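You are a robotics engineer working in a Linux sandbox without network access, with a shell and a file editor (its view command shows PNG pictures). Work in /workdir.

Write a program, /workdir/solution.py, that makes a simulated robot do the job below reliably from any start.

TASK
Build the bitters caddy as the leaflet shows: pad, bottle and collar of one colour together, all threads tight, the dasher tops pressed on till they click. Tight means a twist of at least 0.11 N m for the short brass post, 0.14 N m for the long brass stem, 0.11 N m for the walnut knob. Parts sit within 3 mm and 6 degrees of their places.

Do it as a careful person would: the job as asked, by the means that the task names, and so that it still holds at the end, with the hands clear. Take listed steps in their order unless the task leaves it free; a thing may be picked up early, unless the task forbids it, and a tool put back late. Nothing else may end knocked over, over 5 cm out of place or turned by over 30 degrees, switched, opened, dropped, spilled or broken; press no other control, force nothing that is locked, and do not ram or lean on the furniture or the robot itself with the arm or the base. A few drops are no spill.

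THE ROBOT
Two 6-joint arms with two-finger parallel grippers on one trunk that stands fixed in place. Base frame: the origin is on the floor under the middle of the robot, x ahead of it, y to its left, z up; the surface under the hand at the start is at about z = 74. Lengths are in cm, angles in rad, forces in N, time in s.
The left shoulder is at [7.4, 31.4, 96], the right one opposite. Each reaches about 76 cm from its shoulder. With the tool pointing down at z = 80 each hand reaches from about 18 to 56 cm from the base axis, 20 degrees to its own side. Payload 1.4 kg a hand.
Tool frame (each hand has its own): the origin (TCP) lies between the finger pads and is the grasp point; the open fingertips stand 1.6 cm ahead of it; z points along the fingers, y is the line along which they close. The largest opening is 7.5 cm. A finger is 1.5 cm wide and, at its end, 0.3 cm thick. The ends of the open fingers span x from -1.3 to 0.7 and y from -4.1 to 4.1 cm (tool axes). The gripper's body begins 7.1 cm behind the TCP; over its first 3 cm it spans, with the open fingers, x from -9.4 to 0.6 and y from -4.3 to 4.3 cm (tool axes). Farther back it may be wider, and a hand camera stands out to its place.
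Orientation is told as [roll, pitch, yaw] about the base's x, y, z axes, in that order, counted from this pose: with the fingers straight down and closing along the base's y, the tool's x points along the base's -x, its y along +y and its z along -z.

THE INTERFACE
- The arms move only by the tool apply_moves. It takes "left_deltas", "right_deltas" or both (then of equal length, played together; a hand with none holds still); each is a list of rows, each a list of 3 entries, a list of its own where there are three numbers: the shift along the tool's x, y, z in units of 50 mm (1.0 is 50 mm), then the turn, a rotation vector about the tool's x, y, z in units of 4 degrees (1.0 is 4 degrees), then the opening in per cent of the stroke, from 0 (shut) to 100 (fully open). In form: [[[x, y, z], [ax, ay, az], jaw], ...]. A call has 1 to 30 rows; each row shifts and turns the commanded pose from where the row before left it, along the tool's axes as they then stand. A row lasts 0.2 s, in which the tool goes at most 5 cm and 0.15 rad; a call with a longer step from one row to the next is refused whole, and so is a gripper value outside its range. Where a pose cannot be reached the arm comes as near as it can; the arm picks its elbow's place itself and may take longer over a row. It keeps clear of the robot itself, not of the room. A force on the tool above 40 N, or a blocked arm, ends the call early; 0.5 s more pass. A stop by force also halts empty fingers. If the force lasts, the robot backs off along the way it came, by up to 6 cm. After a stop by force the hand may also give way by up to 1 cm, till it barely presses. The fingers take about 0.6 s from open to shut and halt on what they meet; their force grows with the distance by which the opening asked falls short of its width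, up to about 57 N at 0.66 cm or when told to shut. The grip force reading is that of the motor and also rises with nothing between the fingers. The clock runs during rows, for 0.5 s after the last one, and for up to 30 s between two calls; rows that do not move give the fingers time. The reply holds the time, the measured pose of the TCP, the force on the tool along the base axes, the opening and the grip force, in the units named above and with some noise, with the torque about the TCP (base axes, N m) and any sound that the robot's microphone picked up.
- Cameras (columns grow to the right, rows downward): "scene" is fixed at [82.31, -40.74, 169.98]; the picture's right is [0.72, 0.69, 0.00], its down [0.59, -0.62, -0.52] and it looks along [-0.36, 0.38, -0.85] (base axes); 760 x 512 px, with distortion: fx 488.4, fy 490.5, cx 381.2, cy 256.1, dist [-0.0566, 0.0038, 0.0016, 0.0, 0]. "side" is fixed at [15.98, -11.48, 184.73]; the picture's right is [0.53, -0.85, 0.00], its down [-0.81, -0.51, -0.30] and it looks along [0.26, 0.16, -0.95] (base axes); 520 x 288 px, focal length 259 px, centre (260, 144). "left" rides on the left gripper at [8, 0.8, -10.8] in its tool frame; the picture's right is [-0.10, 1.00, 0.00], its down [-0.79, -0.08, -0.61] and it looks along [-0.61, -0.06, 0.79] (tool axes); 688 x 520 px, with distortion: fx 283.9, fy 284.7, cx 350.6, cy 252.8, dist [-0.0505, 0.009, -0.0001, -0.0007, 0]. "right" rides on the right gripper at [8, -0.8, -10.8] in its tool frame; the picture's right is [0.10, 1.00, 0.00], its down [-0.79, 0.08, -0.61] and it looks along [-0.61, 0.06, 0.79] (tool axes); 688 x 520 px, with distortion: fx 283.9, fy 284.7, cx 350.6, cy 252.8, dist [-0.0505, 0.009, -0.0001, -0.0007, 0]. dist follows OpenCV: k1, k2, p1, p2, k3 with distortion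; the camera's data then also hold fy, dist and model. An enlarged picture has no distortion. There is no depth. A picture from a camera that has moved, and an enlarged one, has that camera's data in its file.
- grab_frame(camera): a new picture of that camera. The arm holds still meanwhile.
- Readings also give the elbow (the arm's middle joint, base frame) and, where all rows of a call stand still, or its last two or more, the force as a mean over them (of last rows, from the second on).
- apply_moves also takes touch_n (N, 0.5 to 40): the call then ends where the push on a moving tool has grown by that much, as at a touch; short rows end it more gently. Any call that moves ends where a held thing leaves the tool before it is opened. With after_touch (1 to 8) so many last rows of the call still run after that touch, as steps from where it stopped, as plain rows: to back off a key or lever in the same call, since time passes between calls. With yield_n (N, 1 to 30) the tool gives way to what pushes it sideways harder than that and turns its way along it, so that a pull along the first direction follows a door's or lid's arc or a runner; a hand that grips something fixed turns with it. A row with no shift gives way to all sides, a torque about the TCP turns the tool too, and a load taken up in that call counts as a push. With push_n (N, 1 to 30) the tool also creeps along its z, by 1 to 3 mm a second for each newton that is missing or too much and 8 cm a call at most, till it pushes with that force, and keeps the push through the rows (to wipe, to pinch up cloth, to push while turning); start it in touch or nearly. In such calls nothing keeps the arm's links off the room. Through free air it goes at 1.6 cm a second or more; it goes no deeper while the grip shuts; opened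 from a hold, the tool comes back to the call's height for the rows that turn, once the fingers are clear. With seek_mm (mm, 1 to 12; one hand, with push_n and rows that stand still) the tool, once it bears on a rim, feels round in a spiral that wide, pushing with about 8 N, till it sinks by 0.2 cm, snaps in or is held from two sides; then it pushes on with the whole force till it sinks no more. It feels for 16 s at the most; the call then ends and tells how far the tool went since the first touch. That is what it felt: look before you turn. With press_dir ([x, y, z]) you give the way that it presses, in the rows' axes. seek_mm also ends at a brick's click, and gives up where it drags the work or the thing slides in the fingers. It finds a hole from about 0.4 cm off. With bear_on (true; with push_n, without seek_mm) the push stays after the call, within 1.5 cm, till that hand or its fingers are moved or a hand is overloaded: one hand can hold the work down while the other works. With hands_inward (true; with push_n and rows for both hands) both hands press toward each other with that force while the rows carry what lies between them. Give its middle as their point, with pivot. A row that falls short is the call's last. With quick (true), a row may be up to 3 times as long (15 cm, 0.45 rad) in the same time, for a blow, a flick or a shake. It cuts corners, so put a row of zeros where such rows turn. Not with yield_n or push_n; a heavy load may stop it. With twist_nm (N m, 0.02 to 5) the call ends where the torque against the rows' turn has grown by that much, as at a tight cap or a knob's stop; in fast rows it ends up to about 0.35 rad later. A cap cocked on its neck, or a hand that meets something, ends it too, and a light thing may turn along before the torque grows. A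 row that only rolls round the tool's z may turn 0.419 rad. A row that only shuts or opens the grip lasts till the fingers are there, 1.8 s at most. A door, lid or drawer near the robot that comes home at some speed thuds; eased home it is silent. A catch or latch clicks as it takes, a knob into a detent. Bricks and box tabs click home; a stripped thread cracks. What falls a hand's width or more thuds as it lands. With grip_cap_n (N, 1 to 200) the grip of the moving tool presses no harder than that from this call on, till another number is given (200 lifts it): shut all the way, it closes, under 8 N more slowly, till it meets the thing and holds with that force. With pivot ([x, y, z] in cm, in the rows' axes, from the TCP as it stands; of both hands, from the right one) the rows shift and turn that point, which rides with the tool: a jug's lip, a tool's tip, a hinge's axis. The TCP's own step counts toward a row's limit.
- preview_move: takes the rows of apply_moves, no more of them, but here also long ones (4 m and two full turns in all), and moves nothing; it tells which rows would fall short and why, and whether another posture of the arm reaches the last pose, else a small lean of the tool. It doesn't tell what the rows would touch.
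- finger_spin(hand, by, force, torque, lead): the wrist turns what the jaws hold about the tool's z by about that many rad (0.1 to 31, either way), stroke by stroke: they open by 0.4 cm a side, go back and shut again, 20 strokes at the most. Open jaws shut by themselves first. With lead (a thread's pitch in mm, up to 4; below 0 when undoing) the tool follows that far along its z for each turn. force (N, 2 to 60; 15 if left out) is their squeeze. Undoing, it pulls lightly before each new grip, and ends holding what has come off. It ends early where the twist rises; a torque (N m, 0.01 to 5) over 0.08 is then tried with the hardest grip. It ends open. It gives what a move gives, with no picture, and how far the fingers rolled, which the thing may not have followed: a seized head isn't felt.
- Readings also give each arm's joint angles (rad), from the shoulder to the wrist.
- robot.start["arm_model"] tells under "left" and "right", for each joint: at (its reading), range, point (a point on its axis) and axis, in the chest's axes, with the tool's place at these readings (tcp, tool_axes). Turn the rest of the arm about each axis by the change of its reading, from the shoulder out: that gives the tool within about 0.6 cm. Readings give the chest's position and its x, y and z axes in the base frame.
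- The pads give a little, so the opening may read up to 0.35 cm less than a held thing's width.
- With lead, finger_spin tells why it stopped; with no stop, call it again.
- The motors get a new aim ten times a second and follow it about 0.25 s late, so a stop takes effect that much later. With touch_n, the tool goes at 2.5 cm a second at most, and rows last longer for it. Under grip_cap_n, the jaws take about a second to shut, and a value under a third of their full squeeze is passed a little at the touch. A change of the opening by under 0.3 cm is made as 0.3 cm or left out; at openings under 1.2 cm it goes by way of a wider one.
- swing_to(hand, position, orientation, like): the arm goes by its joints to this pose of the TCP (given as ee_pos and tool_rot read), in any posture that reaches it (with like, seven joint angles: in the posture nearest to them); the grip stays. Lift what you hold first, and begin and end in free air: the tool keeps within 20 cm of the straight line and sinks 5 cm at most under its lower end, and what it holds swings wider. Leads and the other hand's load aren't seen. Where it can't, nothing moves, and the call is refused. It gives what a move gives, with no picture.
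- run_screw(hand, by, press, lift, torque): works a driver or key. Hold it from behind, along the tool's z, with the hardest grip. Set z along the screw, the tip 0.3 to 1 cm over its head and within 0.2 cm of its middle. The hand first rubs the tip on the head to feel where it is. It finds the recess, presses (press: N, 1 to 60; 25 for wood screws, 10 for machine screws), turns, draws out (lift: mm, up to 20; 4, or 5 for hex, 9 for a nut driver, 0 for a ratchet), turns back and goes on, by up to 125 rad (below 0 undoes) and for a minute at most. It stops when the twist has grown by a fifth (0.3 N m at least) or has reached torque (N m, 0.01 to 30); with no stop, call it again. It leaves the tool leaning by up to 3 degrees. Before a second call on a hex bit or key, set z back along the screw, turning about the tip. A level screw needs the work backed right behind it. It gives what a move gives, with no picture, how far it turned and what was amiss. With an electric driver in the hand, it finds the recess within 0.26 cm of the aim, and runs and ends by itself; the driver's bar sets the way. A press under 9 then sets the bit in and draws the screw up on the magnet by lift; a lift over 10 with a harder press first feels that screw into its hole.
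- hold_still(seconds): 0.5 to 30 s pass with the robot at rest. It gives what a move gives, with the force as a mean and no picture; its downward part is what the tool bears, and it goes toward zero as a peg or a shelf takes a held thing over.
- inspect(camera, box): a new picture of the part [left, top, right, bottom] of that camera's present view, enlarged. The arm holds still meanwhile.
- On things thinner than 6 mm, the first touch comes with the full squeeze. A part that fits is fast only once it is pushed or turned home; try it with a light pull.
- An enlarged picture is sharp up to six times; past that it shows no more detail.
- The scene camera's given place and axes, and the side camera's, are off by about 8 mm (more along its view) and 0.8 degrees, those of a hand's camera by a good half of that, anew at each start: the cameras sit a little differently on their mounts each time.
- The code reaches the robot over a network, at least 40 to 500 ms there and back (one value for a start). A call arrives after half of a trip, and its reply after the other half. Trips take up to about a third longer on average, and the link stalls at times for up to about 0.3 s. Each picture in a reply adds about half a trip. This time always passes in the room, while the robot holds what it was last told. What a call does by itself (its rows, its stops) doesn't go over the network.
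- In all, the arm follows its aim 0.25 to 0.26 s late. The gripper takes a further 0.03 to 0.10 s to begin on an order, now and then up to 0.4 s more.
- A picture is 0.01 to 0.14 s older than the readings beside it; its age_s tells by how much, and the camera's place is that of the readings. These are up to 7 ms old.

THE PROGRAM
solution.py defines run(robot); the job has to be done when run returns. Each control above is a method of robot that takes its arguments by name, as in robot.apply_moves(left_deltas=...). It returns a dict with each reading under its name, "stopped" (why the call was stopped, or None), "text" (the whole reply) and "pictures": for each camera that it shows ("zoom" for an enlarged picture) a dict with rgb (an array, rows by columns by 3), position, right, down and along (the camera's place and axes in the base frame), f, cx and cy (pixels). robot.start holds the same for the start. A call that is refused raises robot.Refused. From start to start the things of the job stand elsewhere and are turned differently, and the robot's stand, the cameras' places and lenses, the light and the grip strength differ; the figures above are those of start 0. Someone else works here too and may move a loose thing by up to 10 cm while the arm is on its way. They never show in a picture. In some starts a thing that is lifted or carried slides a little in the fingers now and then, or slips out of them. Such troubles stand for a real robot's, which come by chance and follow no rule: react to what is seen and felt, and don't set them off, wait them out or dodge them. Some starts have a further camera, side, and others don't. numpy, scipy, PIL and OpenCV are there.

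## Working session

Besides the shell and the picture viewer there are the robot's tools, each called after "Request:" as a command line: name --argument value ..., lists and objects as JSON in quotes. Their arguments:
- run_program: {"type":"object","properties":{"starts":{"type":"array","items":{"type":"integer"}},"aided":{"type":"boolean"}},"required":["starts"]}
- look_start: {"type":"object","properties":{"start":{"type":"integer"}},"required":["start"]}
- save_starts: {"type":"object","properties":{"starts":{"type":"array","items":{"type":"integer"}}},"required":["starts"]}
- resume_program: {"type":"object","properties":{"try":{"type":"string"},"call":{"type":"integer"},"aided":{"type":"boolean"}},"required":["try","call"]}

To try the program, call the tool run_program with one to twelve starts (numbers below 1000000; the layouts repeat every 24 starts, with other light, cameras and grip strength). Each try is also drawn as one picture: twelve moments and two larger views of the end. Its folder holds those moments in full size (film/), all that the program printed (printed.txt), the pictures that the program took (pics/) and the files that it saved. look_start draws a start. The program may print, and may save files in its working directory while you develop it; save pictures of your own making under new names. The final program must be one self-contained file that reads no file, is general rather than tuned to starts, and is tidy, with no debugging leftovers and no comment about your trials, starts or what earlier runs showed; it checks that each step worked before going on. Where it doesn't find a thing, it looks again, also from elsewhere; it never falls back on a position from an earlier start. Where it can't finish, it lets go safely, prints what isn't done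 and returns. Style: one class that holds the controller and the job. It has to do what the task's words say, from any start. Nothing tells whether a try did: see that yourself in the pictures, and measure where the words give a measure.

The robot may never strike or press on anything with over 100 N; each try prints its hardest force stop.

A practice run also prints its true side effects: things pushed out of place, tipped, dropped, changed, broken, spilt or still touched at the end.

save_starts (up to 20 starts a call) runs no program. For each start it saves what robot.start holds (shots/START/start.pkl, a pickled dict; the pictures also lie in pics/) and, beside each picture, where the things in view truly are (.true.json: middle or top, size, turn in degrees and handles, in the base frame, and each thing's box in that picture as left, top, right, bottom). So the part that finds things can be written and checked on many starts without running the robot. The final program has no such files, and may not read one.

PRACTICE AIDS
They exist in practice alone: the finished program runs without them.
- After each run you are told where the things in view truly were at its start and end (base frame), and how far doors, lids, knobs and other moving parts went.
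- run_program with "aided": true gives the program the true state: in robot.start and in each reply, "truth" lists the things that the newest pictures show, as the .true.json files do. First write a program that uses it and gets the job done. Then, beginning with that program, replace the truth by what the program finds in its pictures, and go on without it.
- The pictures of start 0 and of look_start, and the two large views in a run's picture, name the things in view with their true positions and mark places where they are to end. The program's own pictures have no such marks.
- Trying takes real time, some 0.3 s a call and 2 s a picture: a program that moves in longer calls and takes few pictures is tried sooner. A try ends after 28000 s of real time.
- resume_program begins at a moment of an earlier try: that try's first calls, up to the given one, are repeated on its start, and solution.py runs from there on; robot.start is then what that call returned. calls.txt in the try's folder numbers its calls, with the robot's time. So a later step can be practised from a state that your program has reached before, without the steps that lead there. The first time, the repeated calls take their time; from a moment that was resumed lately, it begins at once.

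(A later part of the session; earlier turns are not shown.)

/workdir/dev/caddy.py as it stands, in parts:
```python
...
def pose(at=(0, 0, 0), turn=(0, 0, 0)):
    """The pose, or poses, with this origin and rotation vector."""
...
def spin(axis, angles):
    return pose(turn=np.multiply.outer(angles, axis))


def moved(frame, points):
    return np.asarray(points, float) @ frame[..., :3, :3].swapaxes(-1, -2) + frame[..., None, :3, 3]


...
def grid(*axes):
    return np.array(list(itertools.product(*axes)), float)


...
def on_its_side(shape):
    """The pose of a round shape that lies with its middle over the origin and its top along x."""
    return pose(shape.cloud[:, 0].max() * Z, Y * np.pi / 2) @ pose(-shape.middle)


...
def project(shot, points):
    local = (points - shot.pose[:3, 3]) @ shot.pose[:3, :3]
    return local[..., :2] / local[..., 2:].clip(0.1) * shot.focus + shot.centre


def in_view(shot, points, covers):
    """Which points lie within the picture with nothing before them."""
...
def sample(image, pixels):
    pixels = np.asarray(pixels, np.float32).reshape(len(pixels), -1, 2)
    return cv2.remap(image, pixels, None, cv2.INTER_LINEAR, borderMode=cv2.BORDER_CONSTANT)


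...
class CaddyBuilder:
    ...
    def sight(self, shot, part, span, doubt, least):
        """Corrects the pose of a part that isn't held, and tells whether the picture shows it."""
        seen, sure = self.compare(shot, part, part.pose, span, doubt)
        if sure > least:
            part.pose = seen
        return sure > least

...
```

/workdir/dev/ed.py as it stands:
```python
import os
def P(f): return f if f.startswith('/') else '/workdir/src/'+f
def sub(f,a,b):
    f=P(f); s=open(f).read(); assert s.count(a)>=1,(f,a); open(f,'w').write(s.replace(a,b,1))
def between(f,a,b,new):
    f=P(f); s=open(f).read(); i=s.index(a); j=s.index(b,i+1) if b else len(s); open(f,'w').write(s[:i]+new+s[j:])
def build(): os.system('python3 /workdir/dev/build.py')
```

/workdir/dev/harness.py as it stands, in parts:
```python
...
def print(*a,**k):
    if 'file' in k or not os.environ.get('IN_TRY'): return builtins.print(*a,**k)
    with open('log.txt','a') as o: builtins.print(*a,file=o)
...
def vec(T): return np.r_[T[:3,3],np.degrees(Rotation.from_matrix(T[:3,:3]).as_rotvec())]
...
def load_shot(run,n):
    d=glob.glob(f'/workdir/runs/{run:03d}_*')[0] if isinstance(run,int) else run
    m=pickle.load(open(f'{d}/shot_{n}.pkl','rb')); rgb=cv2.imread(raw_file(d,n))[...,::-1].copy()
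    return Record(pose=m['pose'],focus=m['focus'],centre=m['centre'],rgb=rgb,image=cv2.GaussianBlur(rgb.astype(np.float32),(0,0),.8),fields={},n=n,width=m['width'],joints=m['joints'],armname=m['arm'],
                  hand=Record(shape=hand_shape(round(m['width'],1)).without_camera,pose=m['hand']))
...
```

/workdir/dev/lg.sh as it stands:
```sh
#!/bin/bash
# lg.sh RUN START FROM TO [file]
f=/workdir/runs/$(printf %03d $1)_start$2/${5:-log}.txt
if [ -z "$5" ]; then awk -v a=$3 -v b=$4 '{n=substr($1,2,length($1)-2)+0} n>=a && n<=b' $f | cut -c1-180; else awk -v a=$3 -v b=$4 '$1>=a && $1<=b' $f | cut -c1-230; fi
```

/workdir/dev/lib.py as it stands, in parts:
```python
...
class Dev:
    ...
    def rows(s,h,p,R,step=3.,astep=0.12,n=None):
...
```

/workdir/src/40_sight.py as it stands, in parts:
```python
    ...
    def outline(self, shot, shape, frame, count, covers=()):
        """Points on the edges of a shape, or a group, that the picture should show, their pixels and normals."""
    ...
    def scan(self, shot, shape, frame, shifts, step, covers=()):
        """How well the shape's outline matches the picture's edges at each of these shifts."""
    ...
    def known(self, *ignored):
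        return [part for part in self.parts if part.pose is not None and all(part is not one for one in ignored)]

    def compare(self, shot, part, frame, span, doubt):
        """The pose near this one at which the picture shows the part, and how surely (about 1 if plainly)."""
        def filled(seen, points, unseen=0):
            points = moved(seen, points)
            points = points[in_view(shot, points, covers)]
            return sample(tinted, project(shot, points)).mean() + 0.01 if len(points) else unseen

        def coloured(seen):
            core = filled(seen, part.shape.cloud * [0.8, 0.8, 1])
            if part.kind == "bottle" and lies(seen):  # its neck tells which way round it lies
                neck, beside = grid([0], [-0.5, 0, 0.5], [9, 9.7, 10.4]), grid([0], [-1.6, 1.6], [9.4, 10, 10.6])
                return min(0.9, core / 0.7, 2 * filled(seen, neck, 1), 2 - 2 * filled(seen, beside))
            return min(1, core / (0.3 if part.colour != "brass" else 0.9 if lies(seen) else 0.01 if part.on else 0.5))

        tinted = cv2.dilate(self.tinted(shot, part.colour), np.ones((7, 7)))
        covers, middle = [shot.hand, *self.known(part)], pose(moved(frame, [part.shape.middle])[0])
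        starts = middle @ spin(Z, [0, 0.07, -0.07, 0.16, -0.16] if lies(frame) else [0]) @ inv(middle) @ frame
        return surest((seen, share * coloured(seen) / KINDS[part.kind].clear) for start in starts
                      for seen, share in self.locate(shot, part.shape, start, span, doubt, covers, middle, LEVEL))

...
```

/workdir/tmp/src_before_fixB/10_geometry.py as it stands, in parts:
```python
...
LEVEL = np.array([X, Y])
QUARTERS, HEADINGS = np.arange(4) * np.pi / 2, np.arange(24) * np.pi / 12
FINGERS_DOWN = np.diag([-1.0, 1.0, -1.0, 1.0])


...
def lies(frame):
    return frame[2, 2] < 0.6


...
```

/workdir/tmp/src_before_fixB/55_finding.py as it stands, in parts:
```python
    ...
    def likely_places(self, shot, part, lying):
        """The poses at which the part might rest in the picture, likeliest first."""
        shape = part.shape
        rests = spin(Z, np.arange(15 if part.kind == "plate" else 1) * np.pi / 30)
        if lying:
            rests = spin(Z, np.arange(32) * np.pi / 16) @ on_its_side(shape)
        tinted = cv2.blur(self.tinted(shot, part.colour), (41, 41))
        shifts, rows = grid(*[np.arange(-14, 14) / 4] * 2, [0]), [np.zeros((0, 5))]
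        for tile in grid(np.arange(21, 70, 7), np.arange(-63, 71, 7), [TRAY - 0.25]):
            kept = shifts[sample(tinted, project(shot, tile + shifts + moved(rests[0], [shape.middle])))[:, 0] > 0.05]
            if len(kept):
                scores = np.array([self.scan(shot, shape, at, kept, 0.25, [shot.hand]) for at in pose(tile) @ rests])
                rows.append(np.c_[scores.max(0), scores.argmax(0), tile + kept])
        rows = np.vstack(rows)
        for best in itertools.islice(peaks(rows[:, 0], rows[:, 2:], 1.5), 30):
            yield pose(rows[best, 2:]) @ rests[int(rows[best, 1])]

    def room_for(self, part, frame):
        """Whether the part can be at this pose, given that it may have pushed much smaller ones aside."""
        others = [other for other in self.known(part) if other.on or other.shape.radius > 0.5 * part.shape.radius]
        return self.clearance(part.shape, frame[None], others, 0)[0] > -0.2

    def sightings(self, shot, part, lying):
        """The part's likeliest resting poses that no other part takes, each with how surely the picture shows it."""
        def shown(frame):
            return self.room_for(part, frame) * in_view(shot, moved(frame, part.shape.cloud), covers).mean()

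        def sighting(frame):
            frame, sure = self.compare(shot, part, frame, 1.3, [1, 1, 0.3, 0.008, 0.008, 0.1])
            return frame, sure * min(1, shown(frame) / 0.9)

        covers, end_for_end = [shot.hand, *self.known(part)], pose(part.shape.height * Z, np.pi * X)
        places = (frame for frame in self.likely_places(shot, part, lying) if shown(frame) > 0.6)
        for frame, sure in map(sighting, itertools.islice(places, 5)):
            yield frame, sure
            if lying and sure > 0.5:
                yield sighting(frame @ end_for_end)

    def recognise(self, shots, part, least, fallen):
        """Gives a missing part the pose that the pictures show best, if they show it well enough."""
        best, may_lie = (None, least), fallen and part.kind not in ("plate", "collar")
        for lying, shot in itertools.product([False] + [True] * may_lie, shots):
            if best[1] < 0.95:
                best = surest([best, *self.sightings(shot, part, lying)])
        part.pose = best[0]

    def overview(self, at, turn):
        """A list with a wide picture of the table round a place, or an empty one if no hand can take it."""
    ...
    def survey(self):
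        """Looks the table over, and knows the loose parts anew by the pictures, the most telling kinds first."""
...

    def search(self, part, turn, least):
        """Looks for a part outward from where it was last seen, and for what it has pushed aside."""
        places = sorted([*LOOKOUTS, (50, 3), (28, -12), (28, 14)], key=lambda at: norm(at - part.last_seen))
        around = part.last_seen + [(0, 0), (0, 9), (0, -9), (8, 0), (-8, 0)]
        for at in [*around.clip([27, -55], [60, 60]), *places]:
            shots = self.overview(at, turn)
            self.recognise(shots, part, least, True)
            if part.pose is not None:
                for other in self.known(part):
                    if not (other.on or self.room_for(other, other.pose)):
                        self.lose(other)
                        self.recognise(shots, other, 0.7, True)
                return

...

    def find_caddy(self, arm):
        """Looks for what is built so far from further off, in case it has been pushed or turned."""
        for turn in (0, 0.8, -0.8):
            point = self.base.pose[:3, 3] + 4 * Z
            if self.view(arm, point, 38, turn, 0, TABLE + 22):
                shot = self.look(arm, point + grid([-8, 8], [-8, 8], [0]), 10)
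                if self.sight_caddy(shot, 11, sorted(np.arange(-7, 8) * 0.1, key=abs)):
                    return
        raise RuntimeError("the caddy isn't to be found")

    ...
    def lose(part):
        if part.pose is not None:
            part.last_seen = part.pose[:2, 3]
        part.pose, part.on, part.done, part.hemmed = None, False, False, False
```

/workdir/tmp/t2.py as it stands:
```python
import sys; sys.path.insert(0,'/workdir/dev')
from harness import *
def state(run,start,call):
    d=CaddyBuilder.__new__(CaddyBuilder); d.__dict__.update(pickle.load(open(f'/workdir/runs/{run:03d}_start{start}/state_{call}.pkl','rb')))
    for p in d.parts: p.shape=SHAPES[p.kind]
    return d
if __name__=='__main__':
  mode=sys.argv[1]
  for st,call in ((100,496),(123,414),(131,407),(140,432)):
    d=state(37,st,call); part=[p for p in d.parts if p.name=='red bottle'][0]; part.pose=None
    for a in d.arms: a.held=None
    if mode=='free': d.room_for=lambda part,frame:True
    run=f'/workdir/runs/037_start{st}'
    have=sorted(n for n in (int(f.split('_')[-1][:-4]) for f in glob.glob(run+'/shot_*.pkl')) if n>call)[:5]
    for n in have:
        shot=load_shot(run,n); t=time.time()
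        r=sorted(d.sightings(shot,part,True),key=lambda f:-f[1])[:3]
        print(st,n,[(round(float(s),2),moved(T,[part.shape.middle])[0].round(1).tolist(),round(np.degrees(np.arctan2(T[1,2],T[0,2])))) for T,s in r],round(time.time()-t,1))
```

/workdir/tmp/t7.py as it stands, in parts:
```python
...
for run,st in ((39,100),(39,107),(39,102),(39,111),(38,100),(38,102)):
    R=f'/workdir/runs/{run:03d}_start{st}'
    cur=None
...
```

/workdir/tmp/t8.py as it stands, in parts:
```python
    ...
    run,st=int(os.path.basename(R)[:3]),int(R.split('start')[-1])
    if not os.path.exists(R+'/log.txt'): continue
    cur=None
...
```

```bash
cd /workdir; python3 tmp/t6.py 2>&1 | cut -c1-260; dev/lg.sh 39 104 1280 1420 | grep -v "saw " | head -60
```

```text
1299 rank [] [(0.3, [41.0, 55.0]), (0.28, [45.0, 55.0]), (0.5, [66.0, 52.0]), (0.29, [43.0, 56.0]), (0.29, [49.0, 55.0])]
1301 rank [] [(0.76, [66.0, 52.0]), (0.66, [65.0, 51.0]), (0.66, [65.0, 51.0]), (0.79, [66.0, 52.0]), (0.38, [37.0, 34.0]), (0.33, [38.0, 35.0]), (0.32, [38.0, 38.0])]
1303 rank [18] [(0.24, [47.0, 28.0]), (0.11, [49.0, 28.0]), (0.52, [38.0, 31.0]), (0.53, [39.0, 31.0]), (0.61, [25.0, 48.0]), (0.62, [26.0, 47.0]), (0.68, [26.0, 47.0]), (0.62, [26.0, 47.0])]
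   true 0.68 [ 25.   48.1  75.4  34.4  85.3 -34.3]
1305 rank [] [(0.32, [51.0, 54.0]), (0.65, [38.0, 36.0]), (0.82, [38.0, 37.0]), (0.43, [41.0, 30.0]), (0.76, [38.0, 34.0]), (0.65, [38.0, 34.0]), (0.41, [45.0, 30.0])]
1309 rank [] [(0.23, [39.0, 33.0]), (0.31, [38.0, 43.0]), (0.25, [37.0, 40.0]), (0.27, [38.0, 41.0]), (0.36, [38.0, 31.0])]
1312 rank [] [(0.66, [54.0, 28.0]), (0.59, [54.0, 29.0]), (0.52, [41.0, 30.0]), (0.46, [40.0, 31.0]), (0.5, [48.0, 29.0]), (0.51, [42.0, 30.0]), (0.49, [43.0, 30.0]), (0.57, [40.0, 30.0]), (0.52, [39.0, 31.0])]
1314 rank [] [(0.34, [54.0, 60.0]), (0.65, [62.0, 29.0]), (0.56, [61.0, 29.0]), (0.3, [59.0, 45.0]), (0.61, [62.0, 29.0]), (0.48, [61.0, 29.0]), (0.53, [56.0, 29.0]), (0.4, [57.0, 28.0])]
1316 rank [] [(0.44, [54.0, 28.0]), (0.53, [55.0, 28.0]), (0.2, [56.0, 29.0]), (0.51, [52.0, 28.0]), (0.62, [52.0, 29.0]), (0.49, [48.0, 29.0]), (0.49, [42.0, 30.0])]
1318 rank [] [(0.41, [39.0, 43.0]), (0.26, [62.0, 41.0]), (0.41, [39.0, 41.0]), (0.43, [38.0, 40.0]), (0.51, [60.0, 28.0]), (0.56, [60.0, 28.0])]
1320 rank [13] [(0.43, [46.0, 31.0]), (0.8, [47.0, 29.0]), (0.71, [48.0, 29.0]), (0.89, [48.0, 29.0]), (0.59, [49.0, 29.0]), (0.52, [40.0, 31.0]), (0.66, [40.0, 30.0]), (0.48, [41.0, 31.0])]
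   true 0.53 [ 25.2  48.1  75.4  32.3  85.8 -32.3]
[1303]   recognise knob [ 45.5 -38.4  73.9  -0.3   0.1   0.3]
[1303]   recognise dasher None
[1303] ===== surveyed t=2974 cpu=459
[1305]   recognise dasher [  39.6   36.6   75.4 -123.9    8.5  122.5]
[1306]   hold [38.7 36.8 76.7] tilt 1 q [-0.17  0.67  1.82  0.59  1.53 -0.36]
[1309] SETBACK the dasher isn't where it was
[1309] ===== before regain t=3002 cpu=469
[1310] install dasher
[1312]   recognise dasher None
[1314]   recognise dasher None
[1316]   recognise dasher None
[1318]   recognise dasher None
[1320]   recognise dasher [ 48.6  30.4  75.5  74.4  65.6 -74.6]
[1321]   hold [48.5 29.5 76.8] tilt 0 q [-0.09  0.86  1.47  0.77  1.53  1.3 ]
[1324] SETBACK the dasher isn't where it was
[1324] ===== before regain t=3064 cpu=510
[1325] install dasher
[1327]   recognise dasher None
[1329]   recognise dasher None
[1331]   recognise dasher None
[1333]   recognise dasher None
[1335]   recognise dasher None
[1337]   recognise dasher None
[1339]   recognise dasher None
[1341]   recognise dasher None
[1343]   recognise dasher None
[1345]   recognise dasher None
[1347]   recognise dasher None
[1349]   recognise dasher None
[1351]   recognise dasher None
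[1354]   recognise dasher [ 47.5 -18.3  75.6 -69.6  69.   69.7]
[1355]   hold [ 47.5 -17.3  76.9] tilt 0 q [ 0.4   0.88  1.41  0.79  1.6  -1.15]
[1358] SETBACK the dasher isn't where it was
[1358] ===== before regain t=3247 cpu=642
[1359] install dasher
[1361]   recognise dasher None
[1363]   recognise dasher None
[1365]   recognise dasher None
[1367]   recognise dasher None
[1369]   recognise dasher None
[1371]   recognise dasher None
[1373]   recognise dasher None
[1375]   recognise dasher None
[1377]   recognise dasher None
[1380]   recognise dasher None
[1383]   recognise dasher None
[1385]   recognise dasher None
[1387]   recognise dasher None
[1390]   recognise dasher None
[1392]   recognise dasher None
[1394]   recognise dasher None
[1396]   recognise dasher None
[1398]   recognise dasher None
[1400]   recognise dasher None
[1402]   recognise dasher None
[1402] ===== prepared t=3500 cpu=840
[1402] [[ 0.35 -0.3   0.93  1.67  2.15  3.46 -0.39  0.13  0.19 -0.02 -0.04 -0.23 -0.03  0.04  0.02]
[1402] views [10, 7] rms [0.31 0.53 0.62 0.12 0.13 0.15] max [0.78 1.19 1.49 0.36 0.24 0.29] base [ 32.019  -0.003  74.04   -0.32    0.147 -43.794]
```

View /workdir/tmp/a.png

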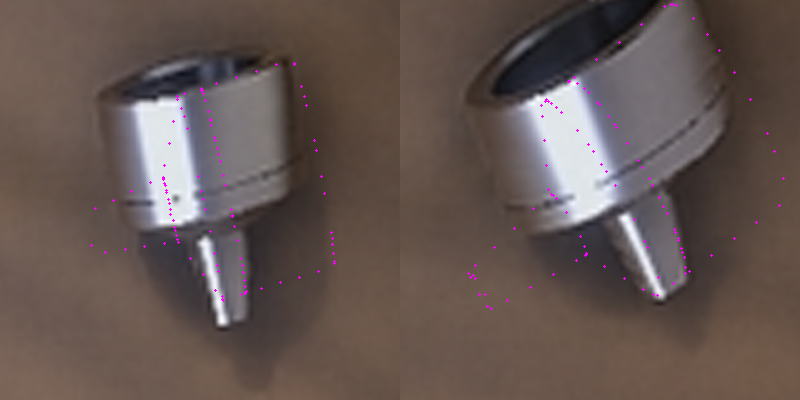

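```bash
cd /workdir; cat > tmp/t9.py <<'EOF'
import sys,re; sys.path.insert(0,'/workdir/tmp')
from t2 import *
run='/workdir/runs/039_start104'
ns=sorted(int(f.split('_')[-1][:-4]) for f in glob.glob(run+'/shot_*.pkl'))
d=state(39,104,1309); part=[p for p in d.parts if p.kind=='dasher' and not p.done][0]
tiles=[]
for n in [n for n in ns if 1299<=n<=1420]:
    shot=load_shot(run,n)
    if shot.focus>1200 or not in_view(shot,np.array([[26.,47,75]]),[shot.hand]).all(): continue
    rests=spin(Z,np.arange(32)*np.pi/16)@on_its_side(part.shape)
    sh=grid(*[np.arange(-10,10)/4]*2,[0])
    sc=np.array([d.scan(shot,part.shape,pose([26,47.3,74.25])@r,sh,.25,[shot.hand]) for r in rests])
    res=[d.compare(shot,part,pose(sh[s.argmax()]+[26,47.3,74.25])@r,.6,[1,1,.3,.008,.008,.1]) for r,s in zip(rests,sc)]
    k=np.argmax([r[1] for r in res])
    print(n,round(shot.focus),'scan',sc.max(1).round(2).tolist()); print('   sure',[round(float(r[1]),2) for r in res],k,vec(res[k][0]).round(1))
    T=res[k][0]
    im=shot.rgb.copy(); P,uv,_=d.outline(shot,part.shape,T,120)
    cc=project(shot,moved(T,[part.shape.middle]))[0]; k=5; M=np.array([[k,0,200-cc[0]*k],[0,k,200-cc[1]*k]]); t=cv2.warpAffine(im,M,(400,400),flags=cv2.INTER_CUBIC)
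    for u in uv: cv2.circle(t,tuple(((u-cc)*k+200).astype(int).tolist()),2,(255,0,255),-1)
    tiles.append(t)
    if len(tiles)==5: break
cv2.imwrite('/workdir/tmp/a.png',np.hstack(tiles)[...,::-1])
EOF
python3 tmp/t9.py
```

```text
1303 489 scan [0.14, 0.1, 0.12, 0.21, 0.25, 0.27, 0.2, 0.2, 0.25, 0.25, 0.31, 0.39, 0.37, 0.36, 0.26, 0.27, 0.24, 0.16, 0.12, 0.18, 0.2, 0.16, 0.16, 0.27, 0.2, 0.29, 0.28, 0.31, 0.41, 0.39, 0.27, 0.19]
   sure [0.42, 0.32, 0.35, 0.94, 0.94, 0.95, 0.59, 0.57, 0.44, 0.47, 0.56, 0.58, 0.6, 0.56, 0.55, 0.47, 0.48, 0.45, 0.51, 0.54, 0.56, 0.53, 0.43, 0.54, 0.49, 0.46, 0.63, 0.64, 0.68, 0.61, 0.59, 0.4] 5 [ 24.9  46.2  75.1 -33.9  85.   34. ]
1305 468 scan [0.21, 0.12, 0.11, 0.12, 0.28, 0.26, 0.27, 0.27, 0.22, 0.29, 0.28, 0.34, 0.39, 0.32, 0.26, 0.25, 0.18, 0.12, 0.11, 0.13, 0.15, 0.23, 0.21, 0.26, 0.23, 0.27, 0.25, 0.25, 0.31, 0.26, 0.23, 0.24]
   sure [0.5, 0.49, 0.47, 0.28, 1.01, 0.72, 0.64, 0.6, 0.45, 0.45, 0.51, 0.48, 0.47, 0.45, 0.5, 0.51, 0.56, 0.21, 0.26, 0.69, 0.65, 0.52, 0.52, 0.46, 0.53, 0.51, 0.46, 0.46, 0.5, 0.46, 0.42, 0.43] 4 [ 25.1  46.2  75.2 -33.9  85.1  34. ]
1312 589 scan [0.19, 0.18, 0.23, 0.3, 0.33, 0.32, 0.25, 0.24, 0.28, 0.29, 0.28, 0.32, 0.29, 0.23, 0.2, 0.19, 0.22, 0.12, 0.12, 0.18, 0.25, 0.24, 0.2, 0.19, 0.25, 0.26, 0.31, 0.38, 0.37, 0.31, 0.24, 0.19]
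   sure [0.25, 0.28, 0.29, 1.05, 0.97, 1.03, 0.31, 0.29, 0.36, 0.37, 0.84, 0.47, 0.46, 0.48, 0.41, 0.27, 0.28, 0.2, 0.47, 0.77, 0.7, 0.71, 0.74, 0.39, 0.44, 0.41, 0.68, 0.62, 0.62, 0.53, 0.44, 0.35] 3 [ 25.   46.   75.7 -32.7  85.4  32.8]
1314 518 scan [0.19, 0.15, 0.17, 0.17, 0.32, 0.3, 0.29, 0.21, 0.24, 0.25, 0.24, 0.29, 0.32, 0.28, 0.26, 0.29, 0.27, 0.13, 0.1, 0.1, 0.17, 0.2, 0.21, 0.2, 0.22, 0.28, 0.24, 0.34, 0.37, 0.28, 0.31, 0.24]
   sure [0.31, 0.26, 0.32, 0.96, 0.76, 0.98, 0.75, 0.29, 0.34, 0.39, 0.4, 0.52, 0.56, 0.56, 0.55, 0.37, 0.35, 0.36, 1.12, 1.24, 0.71, 0.75, 0.75, 0.42, 0.35, 0.47, 0.74, 0.72, 0.7, 0.69, 0.51, 0.36] 19 [ 25.7  47.6  75.5  99.7  43.1 -99.7]
1320 548 scan [0.12, 0.11, 0.11, 0.28, 0.33, 0.27, 0.22, 0.24, 0.26, 0.26, 0.3, 0.33, 0.27, 0.23, 0.2, 0.27, 0.23, 0.17, 0.17, 0.26, 0.19, 0.19, 0.25, 0.25, 0.21, 0.19, 0.27, 0.36, 0.37, 0.28, 0.22, 0.18]
   sure [0.4, 0.32, 0.68, 0.79, 0.82, 0.77, 0.65, 0.47, 0.44, 0.44, 0.43, 0.44, 0.44, 0.48, 0.45, 0.47, 0.38, 0.35, 0.43, 0.6, 0.59, 0.59, 0.53, 0.46, 0.43, 0.45, 0.54, 0.54, 0.54, 0.52, 0.52, 0.42] 4 [ 24.9  46.2  75.1 -33.9  85.2  34. ]
```

View /workdir/tmp/a.png

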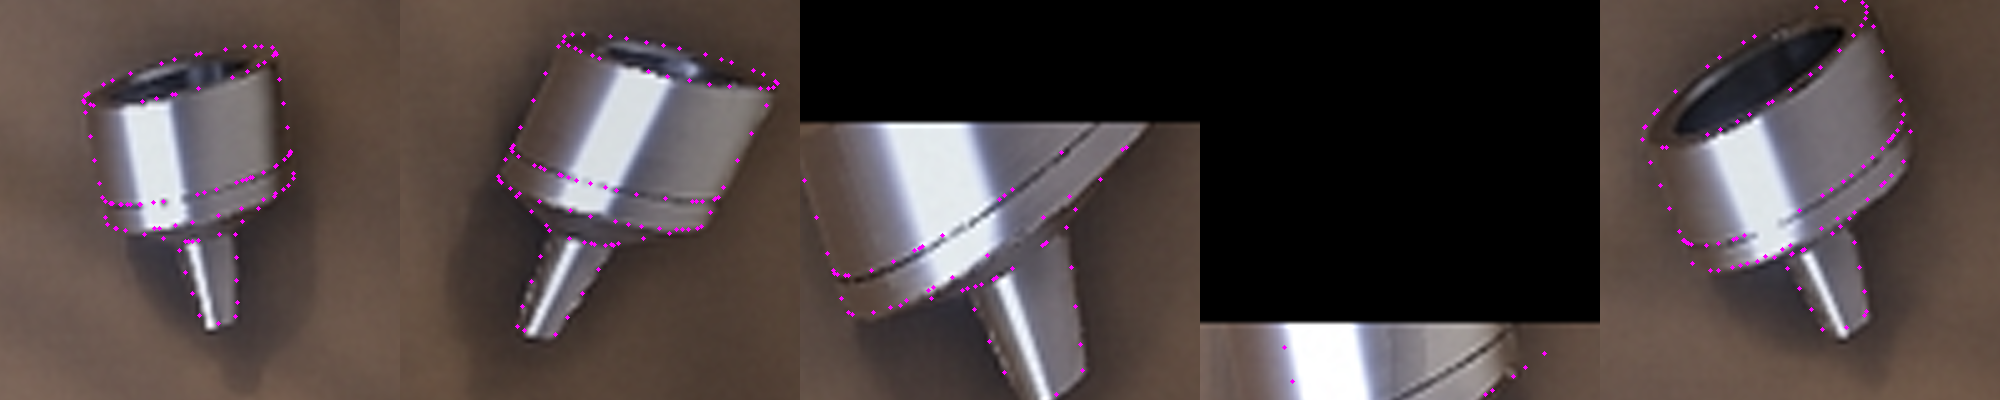

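```bash
cd /workdir; cat > tmp/e.py <<'EOF'
import sys; sys.path.insert(0,'/workdir/dev')
from ed import *
sub('55_finding.py','''        rows = np.vstack(rows)
''','''        rows = np.vstack(rows)
        if lying and not part.colour and len(rows):  # a tray's rim has edges one way only, and a small part all ways
            corners = cv2.cornerMinEigenVal(shot.image.mean(2), 31) ** 0.5
            rows[:, 0] *= sample(corners, project(shot, rows[:, 2:] + moved(rests[0], [shape.middle])))[:, 0]
''')
between('55_finding.py','''        covers, end_for_end''','    def recognise','''        covers, turns = [shot.hand, *self.known(part)], [np.pi] if part.colour else HEADINGS[2::2]
        places = (frame for frame in self.likely_places(shot, part, lying) if shown(frame) > 0.6)
        for frame, sure in map(sighting, itertools.islice(places, 5)):
            yield frame, sure
            if lying and sure > 0.4:  # it may as well point another way
                middle = pose(moved(frame, [part.shape.middle])[0])
                yield from map(sighting, middle @ spin(Z, turns) @ inv(middle) @ frame)

''')
build()
EOF
python3 tmp/e.py; cat > tmp/t10.py <<'EOF'
import sys,re; sys.path.insert(0,'/workdir/tmp')
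from t2 import *
from multiprocessing import Pool
def job(a):
    run,st,call,kind,n=a
    R=f'/workdir/runs/{run:03d}_start{st}'
    d=state(run,st,call)
    part=copy.copy([p for p in d.parts if p.kind==kind][0]); part.pose=None; part.on=False
    if (run,st)==(39,104) and kind=='dasher':
        [p for p in d.parts if p.kind=='dasher' and not p.done][0].pose=None
    shot=load_shot(R,n); t=time.time()
    if shot.focus>1200: return ''
    r=sorted(d.sightings(shot,part,True),key=lambda f:-f[1]); out=[]
    for T,s in r:
        m=moved(T,[part.shape.middle])[0]
        if all(norm(m[:2]-o[1])>2 for o in out): out.append((round(float(s),2),m[:2].round().tolist(),round(m[2],1)))
    return f'{run} {st} {n} {kind} {time.time()-t:.1f}s {out[:3]}'.replace('np.float64','')
if __name__=='__main__':
    jobs=[]
    R='/workdir/runs/039_start104'
    ns=sorted(int(f.split('_')[-1][:-4]) for f in glob.glob(R+'/shot_*.pkl'))
    jobs+=[(39,104,1309,'dasher',n) for n in ns if 1299<=n<=1340]
    for run,st in ((36,160),(36,164),(36,165),(36,167),(36,168),(36,171)):
        R=f'/workdir/runs/{run:03d}_start{st}'
        a,b=[int(re.match(r'\[(\d+)',l)[1]) for l in open(R+'/log.txt') if '===== prepared' in l or '===== surveyed' in l][:2]
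        ns=sorted(int(f.split('_')[-1][:-4]) for f in glob.glob(R+'/shot_*.pkl'))
        jobs+=[(run,st,b,k,n) for n in ns if a<n<=b for k in ('dasher','knob')][::1]
    with Pool(os.cpu_count()) as p:
        for l in p.imap(job,jobs):
            if l: print(l,flush=True)
EOF
nproc; timeout 560 python3 tmp/t10.py > tmp/o1.txt 2>&1; head -22 tmp/o1.txt; echo; tail -n +20 tmp/o1.txt | sort -t'(' -k2 -r | head -30; wc -l tmp/o1.txt
```

```text
2
39 104 1299 dasher 11.3s [(0.53, [66.0, 52.0], (75.6)), (0.37, [64.0, 53.0], (75.2)), (0.33, [42.0, 55.0], (75.4))]
39 104 1301 dasher 14.7s [(0.77, [66.0, 52.0], (75.6)), (0.55, [42.0, 56.0], (75.4)), (0.4, [40.0, 55.0], (75.2))]
39 104 1303 dasher 20.3s [(0.95, [26.0, 47.0], (75.1)), (0.59, [41.0, 56.0], (75.5)), (0.53, [38.0, 31.0], (75.7))]
39 104 1305 dasher 18.7s [(1.02, [26.0, 47.0], (75.1)), (0.61, [63.0, 28.0], (75.5)), (0.47, [61.0, 27.0], (75.5))]
39 104 1309 dasher 2.4s [(0.36, [39.0, 32.0], (75.3)), (0.27, [38.0, 41.0], (75.5)), (0.18, [42.0, 33.0], (75.5))]
39 104 1312 dasher 12.9s [(0.61, [39.0, 30.0], (75.7)), (0.58, [54.0, 28.0], (75.8)), (0.56, [42.0, 55.0], (75.4))]
39 104 1314 dasher 19.8s [(0.81, [26.0, 47.0], (75.7)), (0.67, [60.0, 28.0], (75.6)), (0.58, [42.0, 55.0], (75.4))]
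39 104 1316 dasher 15.4s [(0.64, [51.0, 29.0], (75.5)), (0.63, [54.0, 28.0], (75.7)), (0.35, [55.0, 30.0], (75.6))]
39 104 1318 dasher 11.9s [(0.66, [61.0, 27.0], (75.6)), (0.52, [39.0, 31.0], (75.5)), (0.43, [62.0, 29.0], (75.7))]
39 104 1320 dasher 16.0s [(0.82, [26.0, 47.0], (75.0)), (0.76, [46.0, 29.0], (75.7)), (0.63, [39.0, 31.0], (75.6))]
39 104 1324 dasher 2.2s [(0.39, [44.0, 29.0], (75.5)), (0.2, [52.0, 34.0], (75.3)), (0.13, [46.0, 33.0], (75.6))]
39 104 1327 dasher 13.2s [(0.67, [61.0, 27.0], (75.5)), (0.62, [63.0, 29.0], (75.6)), (0.48, [37.0, 32.0], (75.4))]
39 104 1329 dasher 12.5s [(0.63, [62.0, 28.0], (75.5)), (0.48, [41.0, 55.0], (75.6)), (0.35, [62.0, 46.0], (75.5))]
39 104 1331 dasher 15.9s [(0.63, [61.0, 27.0], (75.5)), (0.47, [66.0, 10.0], (75.6)), (0.28, [64.0, 22.0], (75.6))]
39 104 1333 dasher 20.4s [(0.76, [60.0, 27.0], (75.5)), (0.62, [62.0, 27.0], (75.4)), (0.41, [62.0, 29.0], (75.4))]
39 104 1335 dasher 11.2s [(0.52, [39.0, 30.0], (75.6)), (0.25, [55.0, 34.0], (75.6)), (0.16, [54.0, 22.0], (75.6))]
39 104 1337 dasher 16.1s [(0.55, [56.0, 28.0], (75.6)), (0.48, [39.0, 30.0], (75.5)), (0.4, [60.0, 26.0], (75.5))]
39 104 1339 dasher 21.4s [(0.64, [61.0, 27.0], (75.5)), (0.57, [63.0, 28.0], (75.5)), (0.49, [58.0, 28.0], (75.8))]
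36 160 76 dasher 31.5s [(0.96, [45.0, -25.0], (75.5)), (0.78, [54.0, -37.0], (75.6)), (0.75, [53.0, -39.0], (75.6))]
36 160 76 knob 34.7s [(0.66, [42.0, -26.0], (76.2)), (0.62, [52.0, -37.0], (76.0)), (0.57, [60.0, -38.0], (75.8))]
36 160 78 dasher 28.0s [(0.97, [53.0, -26.0], (75.4)), (0.79, [62.0, -39.0], (75.6)), (0.72, [55.0, -29.0], (75.6))]
36 160 78 knob 28.4s [(0.61, [53.0, -38.0], (75.5)), (0.58, [53.0, -30.0], (76.3)), (0.57, [61.0, -38.0], (76.0))]

36 164 70 dasher 18.9s [(0.99, [61.0, -35.0], (75.4)), (0.74, [53.0, -35.0], (75.5)), (0.62, [53.0, -25.0], (75.6))]
36 160 78 dasher 28.0s [(0.97, [53.0, -26.0], (75.4)), (0.79, [62.0, -39.0], (75.6)), (0.72, [55.0, -29.0], (75.6))]
36 160 80 dasher 25.6s [(0.96, [53.0, -26.0], (75.5)), (0.65, [56.0, -29.0], (75.6)), (0.6, [64.0, -29.0], (75.5))]
36 164 62 dasher 17.7s [(0.84, [49.0, -22.0], (75.5)), (0.81, [53.0, -22.0], (75.4)), (0.0, [47.0, -25.0], (75.5))]
36 164 64 dasher 25.8s [(0.81, [53.0, -22.0], (75.6)), (0.78, [62.0, -25.0], (75.3)), (0.78, [64.0, -23.0], (75.4))]
36 160 93 knob 18.3s [(0.79, [65.0, 29.0], (76.0)), (0.35, [62.0, 22.0], (75.9)), (0.0, [60.0, 26.0], (75.8))]
36 160 82 dasher 19.8s [(0.76, [65.0, -50.0], (75.6)), (0.69, [62.0, -40.0], (75.5)), (0.55, [55.0, -31.0], (75.3))]
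36 160 84 dasher 18.1s [(0.74, [62.0, -30.0], (75.5)), (0.6, [54.0, -30.0], (75.4)), (0.52, [62.0, -38.0], (75.5))]
36 164 64 knob 26.1s [(0.74, [61.0, -26.0], (75.6)), (0.6, [60.0, -34.0], (76.5)), (0.0, [49.0, -24.0], (75.6))]
36 164 72 dasher 15.4s [(0.74, [49.0, -30.0], (75.5)), (0.68, [53.0, -25.0], (75.5)), (0.57, [48.0, -35.0], (75.4))]
36 164 66 dasher 24.2s [(0.72, [63.0, -27.0], (75.6)), (0.67, [64.0, -23.0], (75.1)), (0.66, [62.0, -33.0], (75.6))]
36 164 77 dasher 9.1s [(0.72, [60.0, 24.0], (75.4)), (0.59, [47.0, 24.0], (75.5)), (0.0, [49.0, 25.0], (75.5))]
36 164 62 knob 17.0s [(0.72, [52.0, -24.0], (76.2)), (0.66, [52.0, -33.0], (75.8)), (0.19, [61.0, -35.0], (76.0))]
36 164 70 knob 22.9s [(0.7, [60.0, -35.0], (75.7)), (0.59, [53.0, -34.0], (75.4)), (0.58, [53.0, -26.0], (75.7))]
36 160 91 dasher 23.6s [(0.7, [54.0, 27.0], (75.8)), (0.62, [53.0, 23.0], (75.5)), (0.61, [43.0, 24.0], (75.6))]
36 160 80 knob 30.4s [(0.69, [54.0, -30.0], (76.0)), (0.63, [62.0, -38.0], (75.3)), (0.62, [62.0, -30.0], (75.8))]
36 164 75 dasher 7.3s [(0.69, [41.0, 24.0], (75.4)), (0.42, [43.0, 23.0], (75.6)), (0.31, [41.0, 13.0], (75.6))]
36 164 85 dasher 12.9s [(0.67, [65.0, 36.0], (75.6)), (0.6, [41.0, 49.0], (75.6)), (0.21, [58.0, 48.0], (75.5))]
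36 164 79 knob 19.5s [(0.67, [64.0, 30.0], (75.8)), (0.57, [67.0, 31.0], (76.3)), (0.49, [65.0, 37.0], (75.8))]
36 160 99 dasher 14.1s [(0.67, [52.0, 32.0], (75.6)), (0.0, [43.0, 42.0], (75.5)), (0.0, [47.0, 35.0], (75.7))]
36 160 76 knob 34.7s [(0.66, [42.0, -26.0], (76.2)), (0.62, [52.0, -37.0], (76.0)), (0.57, [60.0, -38.0], (75.8))]
36 160 82 knob 14.9s [(0.65, [63.0, -50.0], (75.9)), (0.65, [61.0, -39.0], (75.7)), (0.4, [53.0, -38.0], (76.6))]
36 164 66 knob 27.2s [(0.64, [54.0, -26.0], (74.9)), (0.6, [61.0, -34.0], (75.2)), (0.57, [62.0, -26.0], (75.6))]
36 160 89 dasher 12.1s [(0.64, [42.0, 24.0], (75.5)), (0.47, [44.0, 22.0], (75.6)), (0.34, [38.0, 16.0], (75.4))]
36 164 68 dasher 22.3s [(0.61, [62.0, -36.0], (75.6)), (0.59, [62.0, -27.0], (75.7)), (0.58, [62.0, -48.0], (75.5))]
36 160 78 knob 28.4s [(0.61, [53.0, -38.0], (75.5)), (0.58, [53.0, -30.0], (76.3)), (0.57, [61.0, -38.0], (76.0))]
36 164 83 dasher 11.8s [(0.6, [66.0, 36.0], (75.6)), (0.54, [59.0, 49.0], (75.7)), (0.44, [57.0, 50.0], (75.4))]
36 164 81 dasher 21.3s [(0.6, [65.0, 36.0], (75.5)), (0.59, [61.0, 49.0], (75.4)), (0.58, [65.0, 43.0], (75.9))]
36 160 97 dasher 25.7s [(0.6, [61.0, 33.0], (75.2)), (0.59, [52.0, 33.0], (75.2)), (0.58, [65.0, 41.0], (75.5))]
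36 160 93 dasher 19.2s [(0.6, [54.0, 26.0], (75.9)), (0.59, [54.0, 23.0], (75.6)), (0.49, [52.0, 24.0], (75.4))]
66 tmp/o1.txt
```

```bash
cd /workdir; cat > tmp/e.py <<'EOF'
import sys; sys.path.insert(0,'/workdir/dev')
from ed import *
sub('10_geometry.py','QUARTERS, HEADINGS = np.arange(4) * np.pi / 2, np.arange(24) * np.pi / 12\n',
 'QUARTERS, HEADINGS = np.arange(4) * np.pi / 2, np.arange(24) * np.pi / 12\nNUDGES = np.array([0, 0.07, -0.07, 0.16, -0.16])\n')
sub('40_sight.py','def compare(self, shot, part, frame, span, doubt):','def compare(self, shot, part, frame, span, doubt, turns=NUDGES):')
sub('40_sight.py','[0, 0.07, -0.07, 0.16, -0.16] if lies(frame) else [0]','turns if lies(frame) else [0]')
sub('40_sight.py','''            return min(1, core / (0.3 if part.colour != "brass" else 0.9 if lies(seen) else 0.01 if part.on else 0.5))
''','''            if lies(seen):
                return min(1, core / 0.9) if part.colour else 0.85
            return min(1, core / (0.3 if part.colour != "brass" else 0.01 if part.on else 0.5))
''')
between('55_finding.py','    def sightings(','    def recognise','''    def sightings(self, shot, part, lying):
        """The part's likeliest resting poses that no other part takes, each with how surely the picture shows it."""
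        def shown(frame):
            return self.room_for(part, frame) * in_view(shot, moved(frame, part.shape.cloud), covers).mean()

        covers, turns = [shot.hand, *self.known(part)], np.r_[NUDGES, NUDGES + np.pi] if part.colour else HEADINGS
        places = (frame for frame in self.likely_places(shot, part, lying) if shown(frame) > 0.6)
        for frame in itertools.islice(places, 5):
            frame, sure = self.compare(shot, part, frame, 1.3, [1, 1, 0.3, 0.008, 0.008, 0.1], turns)
            yield frame, sure * min(1, shown(frame) / 0.9)

''')
between('55_finding.py','    def search(','    def find_caddy','''    def search(self, part, turn, least, fallen):
        """Looks for a part outward from where it was last seen, and for what it has pushed aside."""
        places = sorted([*LOOKOUTS, (50, 3), (28, -12), (28, 14)], key=lambda at: norm(at - part.last_seen))
        around = part.last_seen + [(0, 0), (0, 9), (0, -9), (8, 0), (-8, 0)]
        for at in [*around.clip([27, -55], [60, 60]), *places]:
            shots = self.overview(at, turn)
            self.recognise(shots, part, least, fallen)
            if part.pose is not None and lies(part.pose) and not part.colour:  # clutter may look like it from one side
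                others = self.overview(part.pose[:2, 3], -turn)
                if not any(self.sight(shot, part, 1.3, [1, 1, 0.3, 0.008, 0.008, 0.1], 0.65) for shot in others):
                    part.pose = None
            if part.pose is not None:
                for other in self.known(part):
                    if not (other.on or self.room_for(other, other.pose)):
                        self.lose(other)
                        self.recognise(shots, other, 0.7, bool(other.colour))
                return

    def find(self, part):
        """Searches from ever more sides, and in between sorts out anew which of the loose parts is which."""
        for turn, least, fallen in ((0, 0.85, bool(part.colour)), (0.7, 0.7, True), (-0.7, 0.6, True)):
            if part.pose is None:
                self.search(part, turn, least, fallen)
            if part.pose is None:
                self.survey()
        if part.pose is None:
            raise RuntimeError(f"the {part.name} isn't to be found")

''')
build()
EOF
python3 tmp/e.py; grep -n "SETBACK\|install\|=====" runs/039_start104/log.txt | sed -n '/dasher/,$p' | head -12;  grep -n "SETBACK\|install\|=====" runs/039_start111/log.txt | sed -n '/collar/,$p' | head -22;  grep -n "SETBACK\|install\|=====" runs/039_start107/log.txt | sed -n '/dasher/,$p' | head -22; grep -n "SETBACK\|install\|=====" runs/039_start140/log.txt | sed -n '/collar/,$p' | head -22; tail -5 runs/039_start104/calls.txt
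```

```text
463:[999] install dasher
468:[1016] SETBACK TEST DROP dasher 3 0
469:[1016] ===== before regain t=2162 cpu=114
470:[1018] install dasher
486:[1054] ===== dasher done t=2247 cpu=123
487:[1054] install dasher
494:[1073] SETBACK TEST DROP dasher 3 0
495:[1073] ===== before regain t=2282 cpu=125
496:[1075] install dasher
515:[1116] ===== dasher done t=2381 cpu=129
516:[1116] install dasher
521:[1134] SETBACK TEST DROP dasher 3 0
408:[944] install blue collar
411:[950] SETBACK the blue collar isn't where it was
412:[950] ===== before regain t=2141 cpu=127
413:[951] install blue collar
417:[957] SETBACK the blue collar isn't where it was
418:[957] ===== before regain t=2154 cpu=127
419:[958] install blue collar
423:[964] SETBACK the blue collar isn't where it was
424:[964] ===== before regain t=2168 cpu=128
425:[965] install blue collar
429:[971] SETBACK the blue collar isn't where it was
430:[971] ===== before regain t=2181 cpu=129
431:[973] install blue collar
435:[979] SETBACK the blue collar isn't where it was
436:[979] ===== before regain t=2199 cpu=130
437:[980] install blue collar
441:[986] SETBACK the blue collar isn't where it was
442:[986] ===== before regain t=2212 cpu=131
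443:[987] install blue collar
450:[996] SETBACK the blue collar isn't where it was
451:[996] ===== before regain t=2234 cpu=132
452:[998] install blue collar
547:[1225] install dasher
554:[1245] SETBACK TEST DROP dasher 3 0
555:[1245] ===== before regain t=3152 cpu=183
556:[1247] install dasher
572:[1286] ===== dasher done t=3260 cpu=186
573:[1286] install dasher
578:[1304] SETBACK TEST DROP dasher 3 0
579:[1304] ===== before regain t=3304 cpu=187
580:[1306] install dasher
596:[1342] ===== dasher done t=3400 cpu=191
597:[1342] install dasher
602:[1358] SETBACK TEST DROP dasher 3 0
603:[1358] ===== before regain t=3437 cpu=191
604:[1360] install dasher
621:[1399] ===== dasher done t=3554 cpu=208
622:[1399] install dasher
641:[1439] SETBACK the dasher isn't where it was
642:[1439] ===== before regain t=3760 cpu=339
643:[1440] install dasher
647:[1446] SETBACK the dasher isn't where it was
648:[1446] ===== before regain t=3789 cpu=348
649:[1447] install dasher
372:[866] install blue collar
380:[883] SETBACK TEST DROP blue collar 3 0
381:[883] ===== before regain t=1868 cpu=127
382:[885] install blue collar
401:[920] ===== blue collar done t=1944 cpu=131
402:[920] install green collar
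407:[935] SETBACK the fingers missed the green collar
408:[935] ===== before regain t=1982 cpu=132
409:[937] install green collar
428:[971] ===== green collar done t=2058 cpu=134
429:[971] install red collar
438:[997] SETBACK TEST DROP red collar 3 0
439:[997] ===== before regain t=2115 cpu=136
440:[999] install red collar
447:[1021] SETBACK stopped in row 17 (left hand): the held thing left the tool; the commanded pose is now the measured one
448:[1021] ===== before regain t=2171 cpu=137
449:[1023] install red collar
470:[1074] ===== prepared t=2264 cpu=141
481:[1100] ===== surveyed t=2293 cpu=161
502:[1150] ===== prepared t=2409 cpu=164
513:[1176] ===== surveyed t=2438 cpu=185
534:[1226] ===== prepared t=2557 cpu=188
1579 4172.1 s apply_moves
1580 4175.6 s apply_moves
1581 4175.6 s inspect
1582 4178.8 s apply_moves
1583 4185.0 s apply_moves
```

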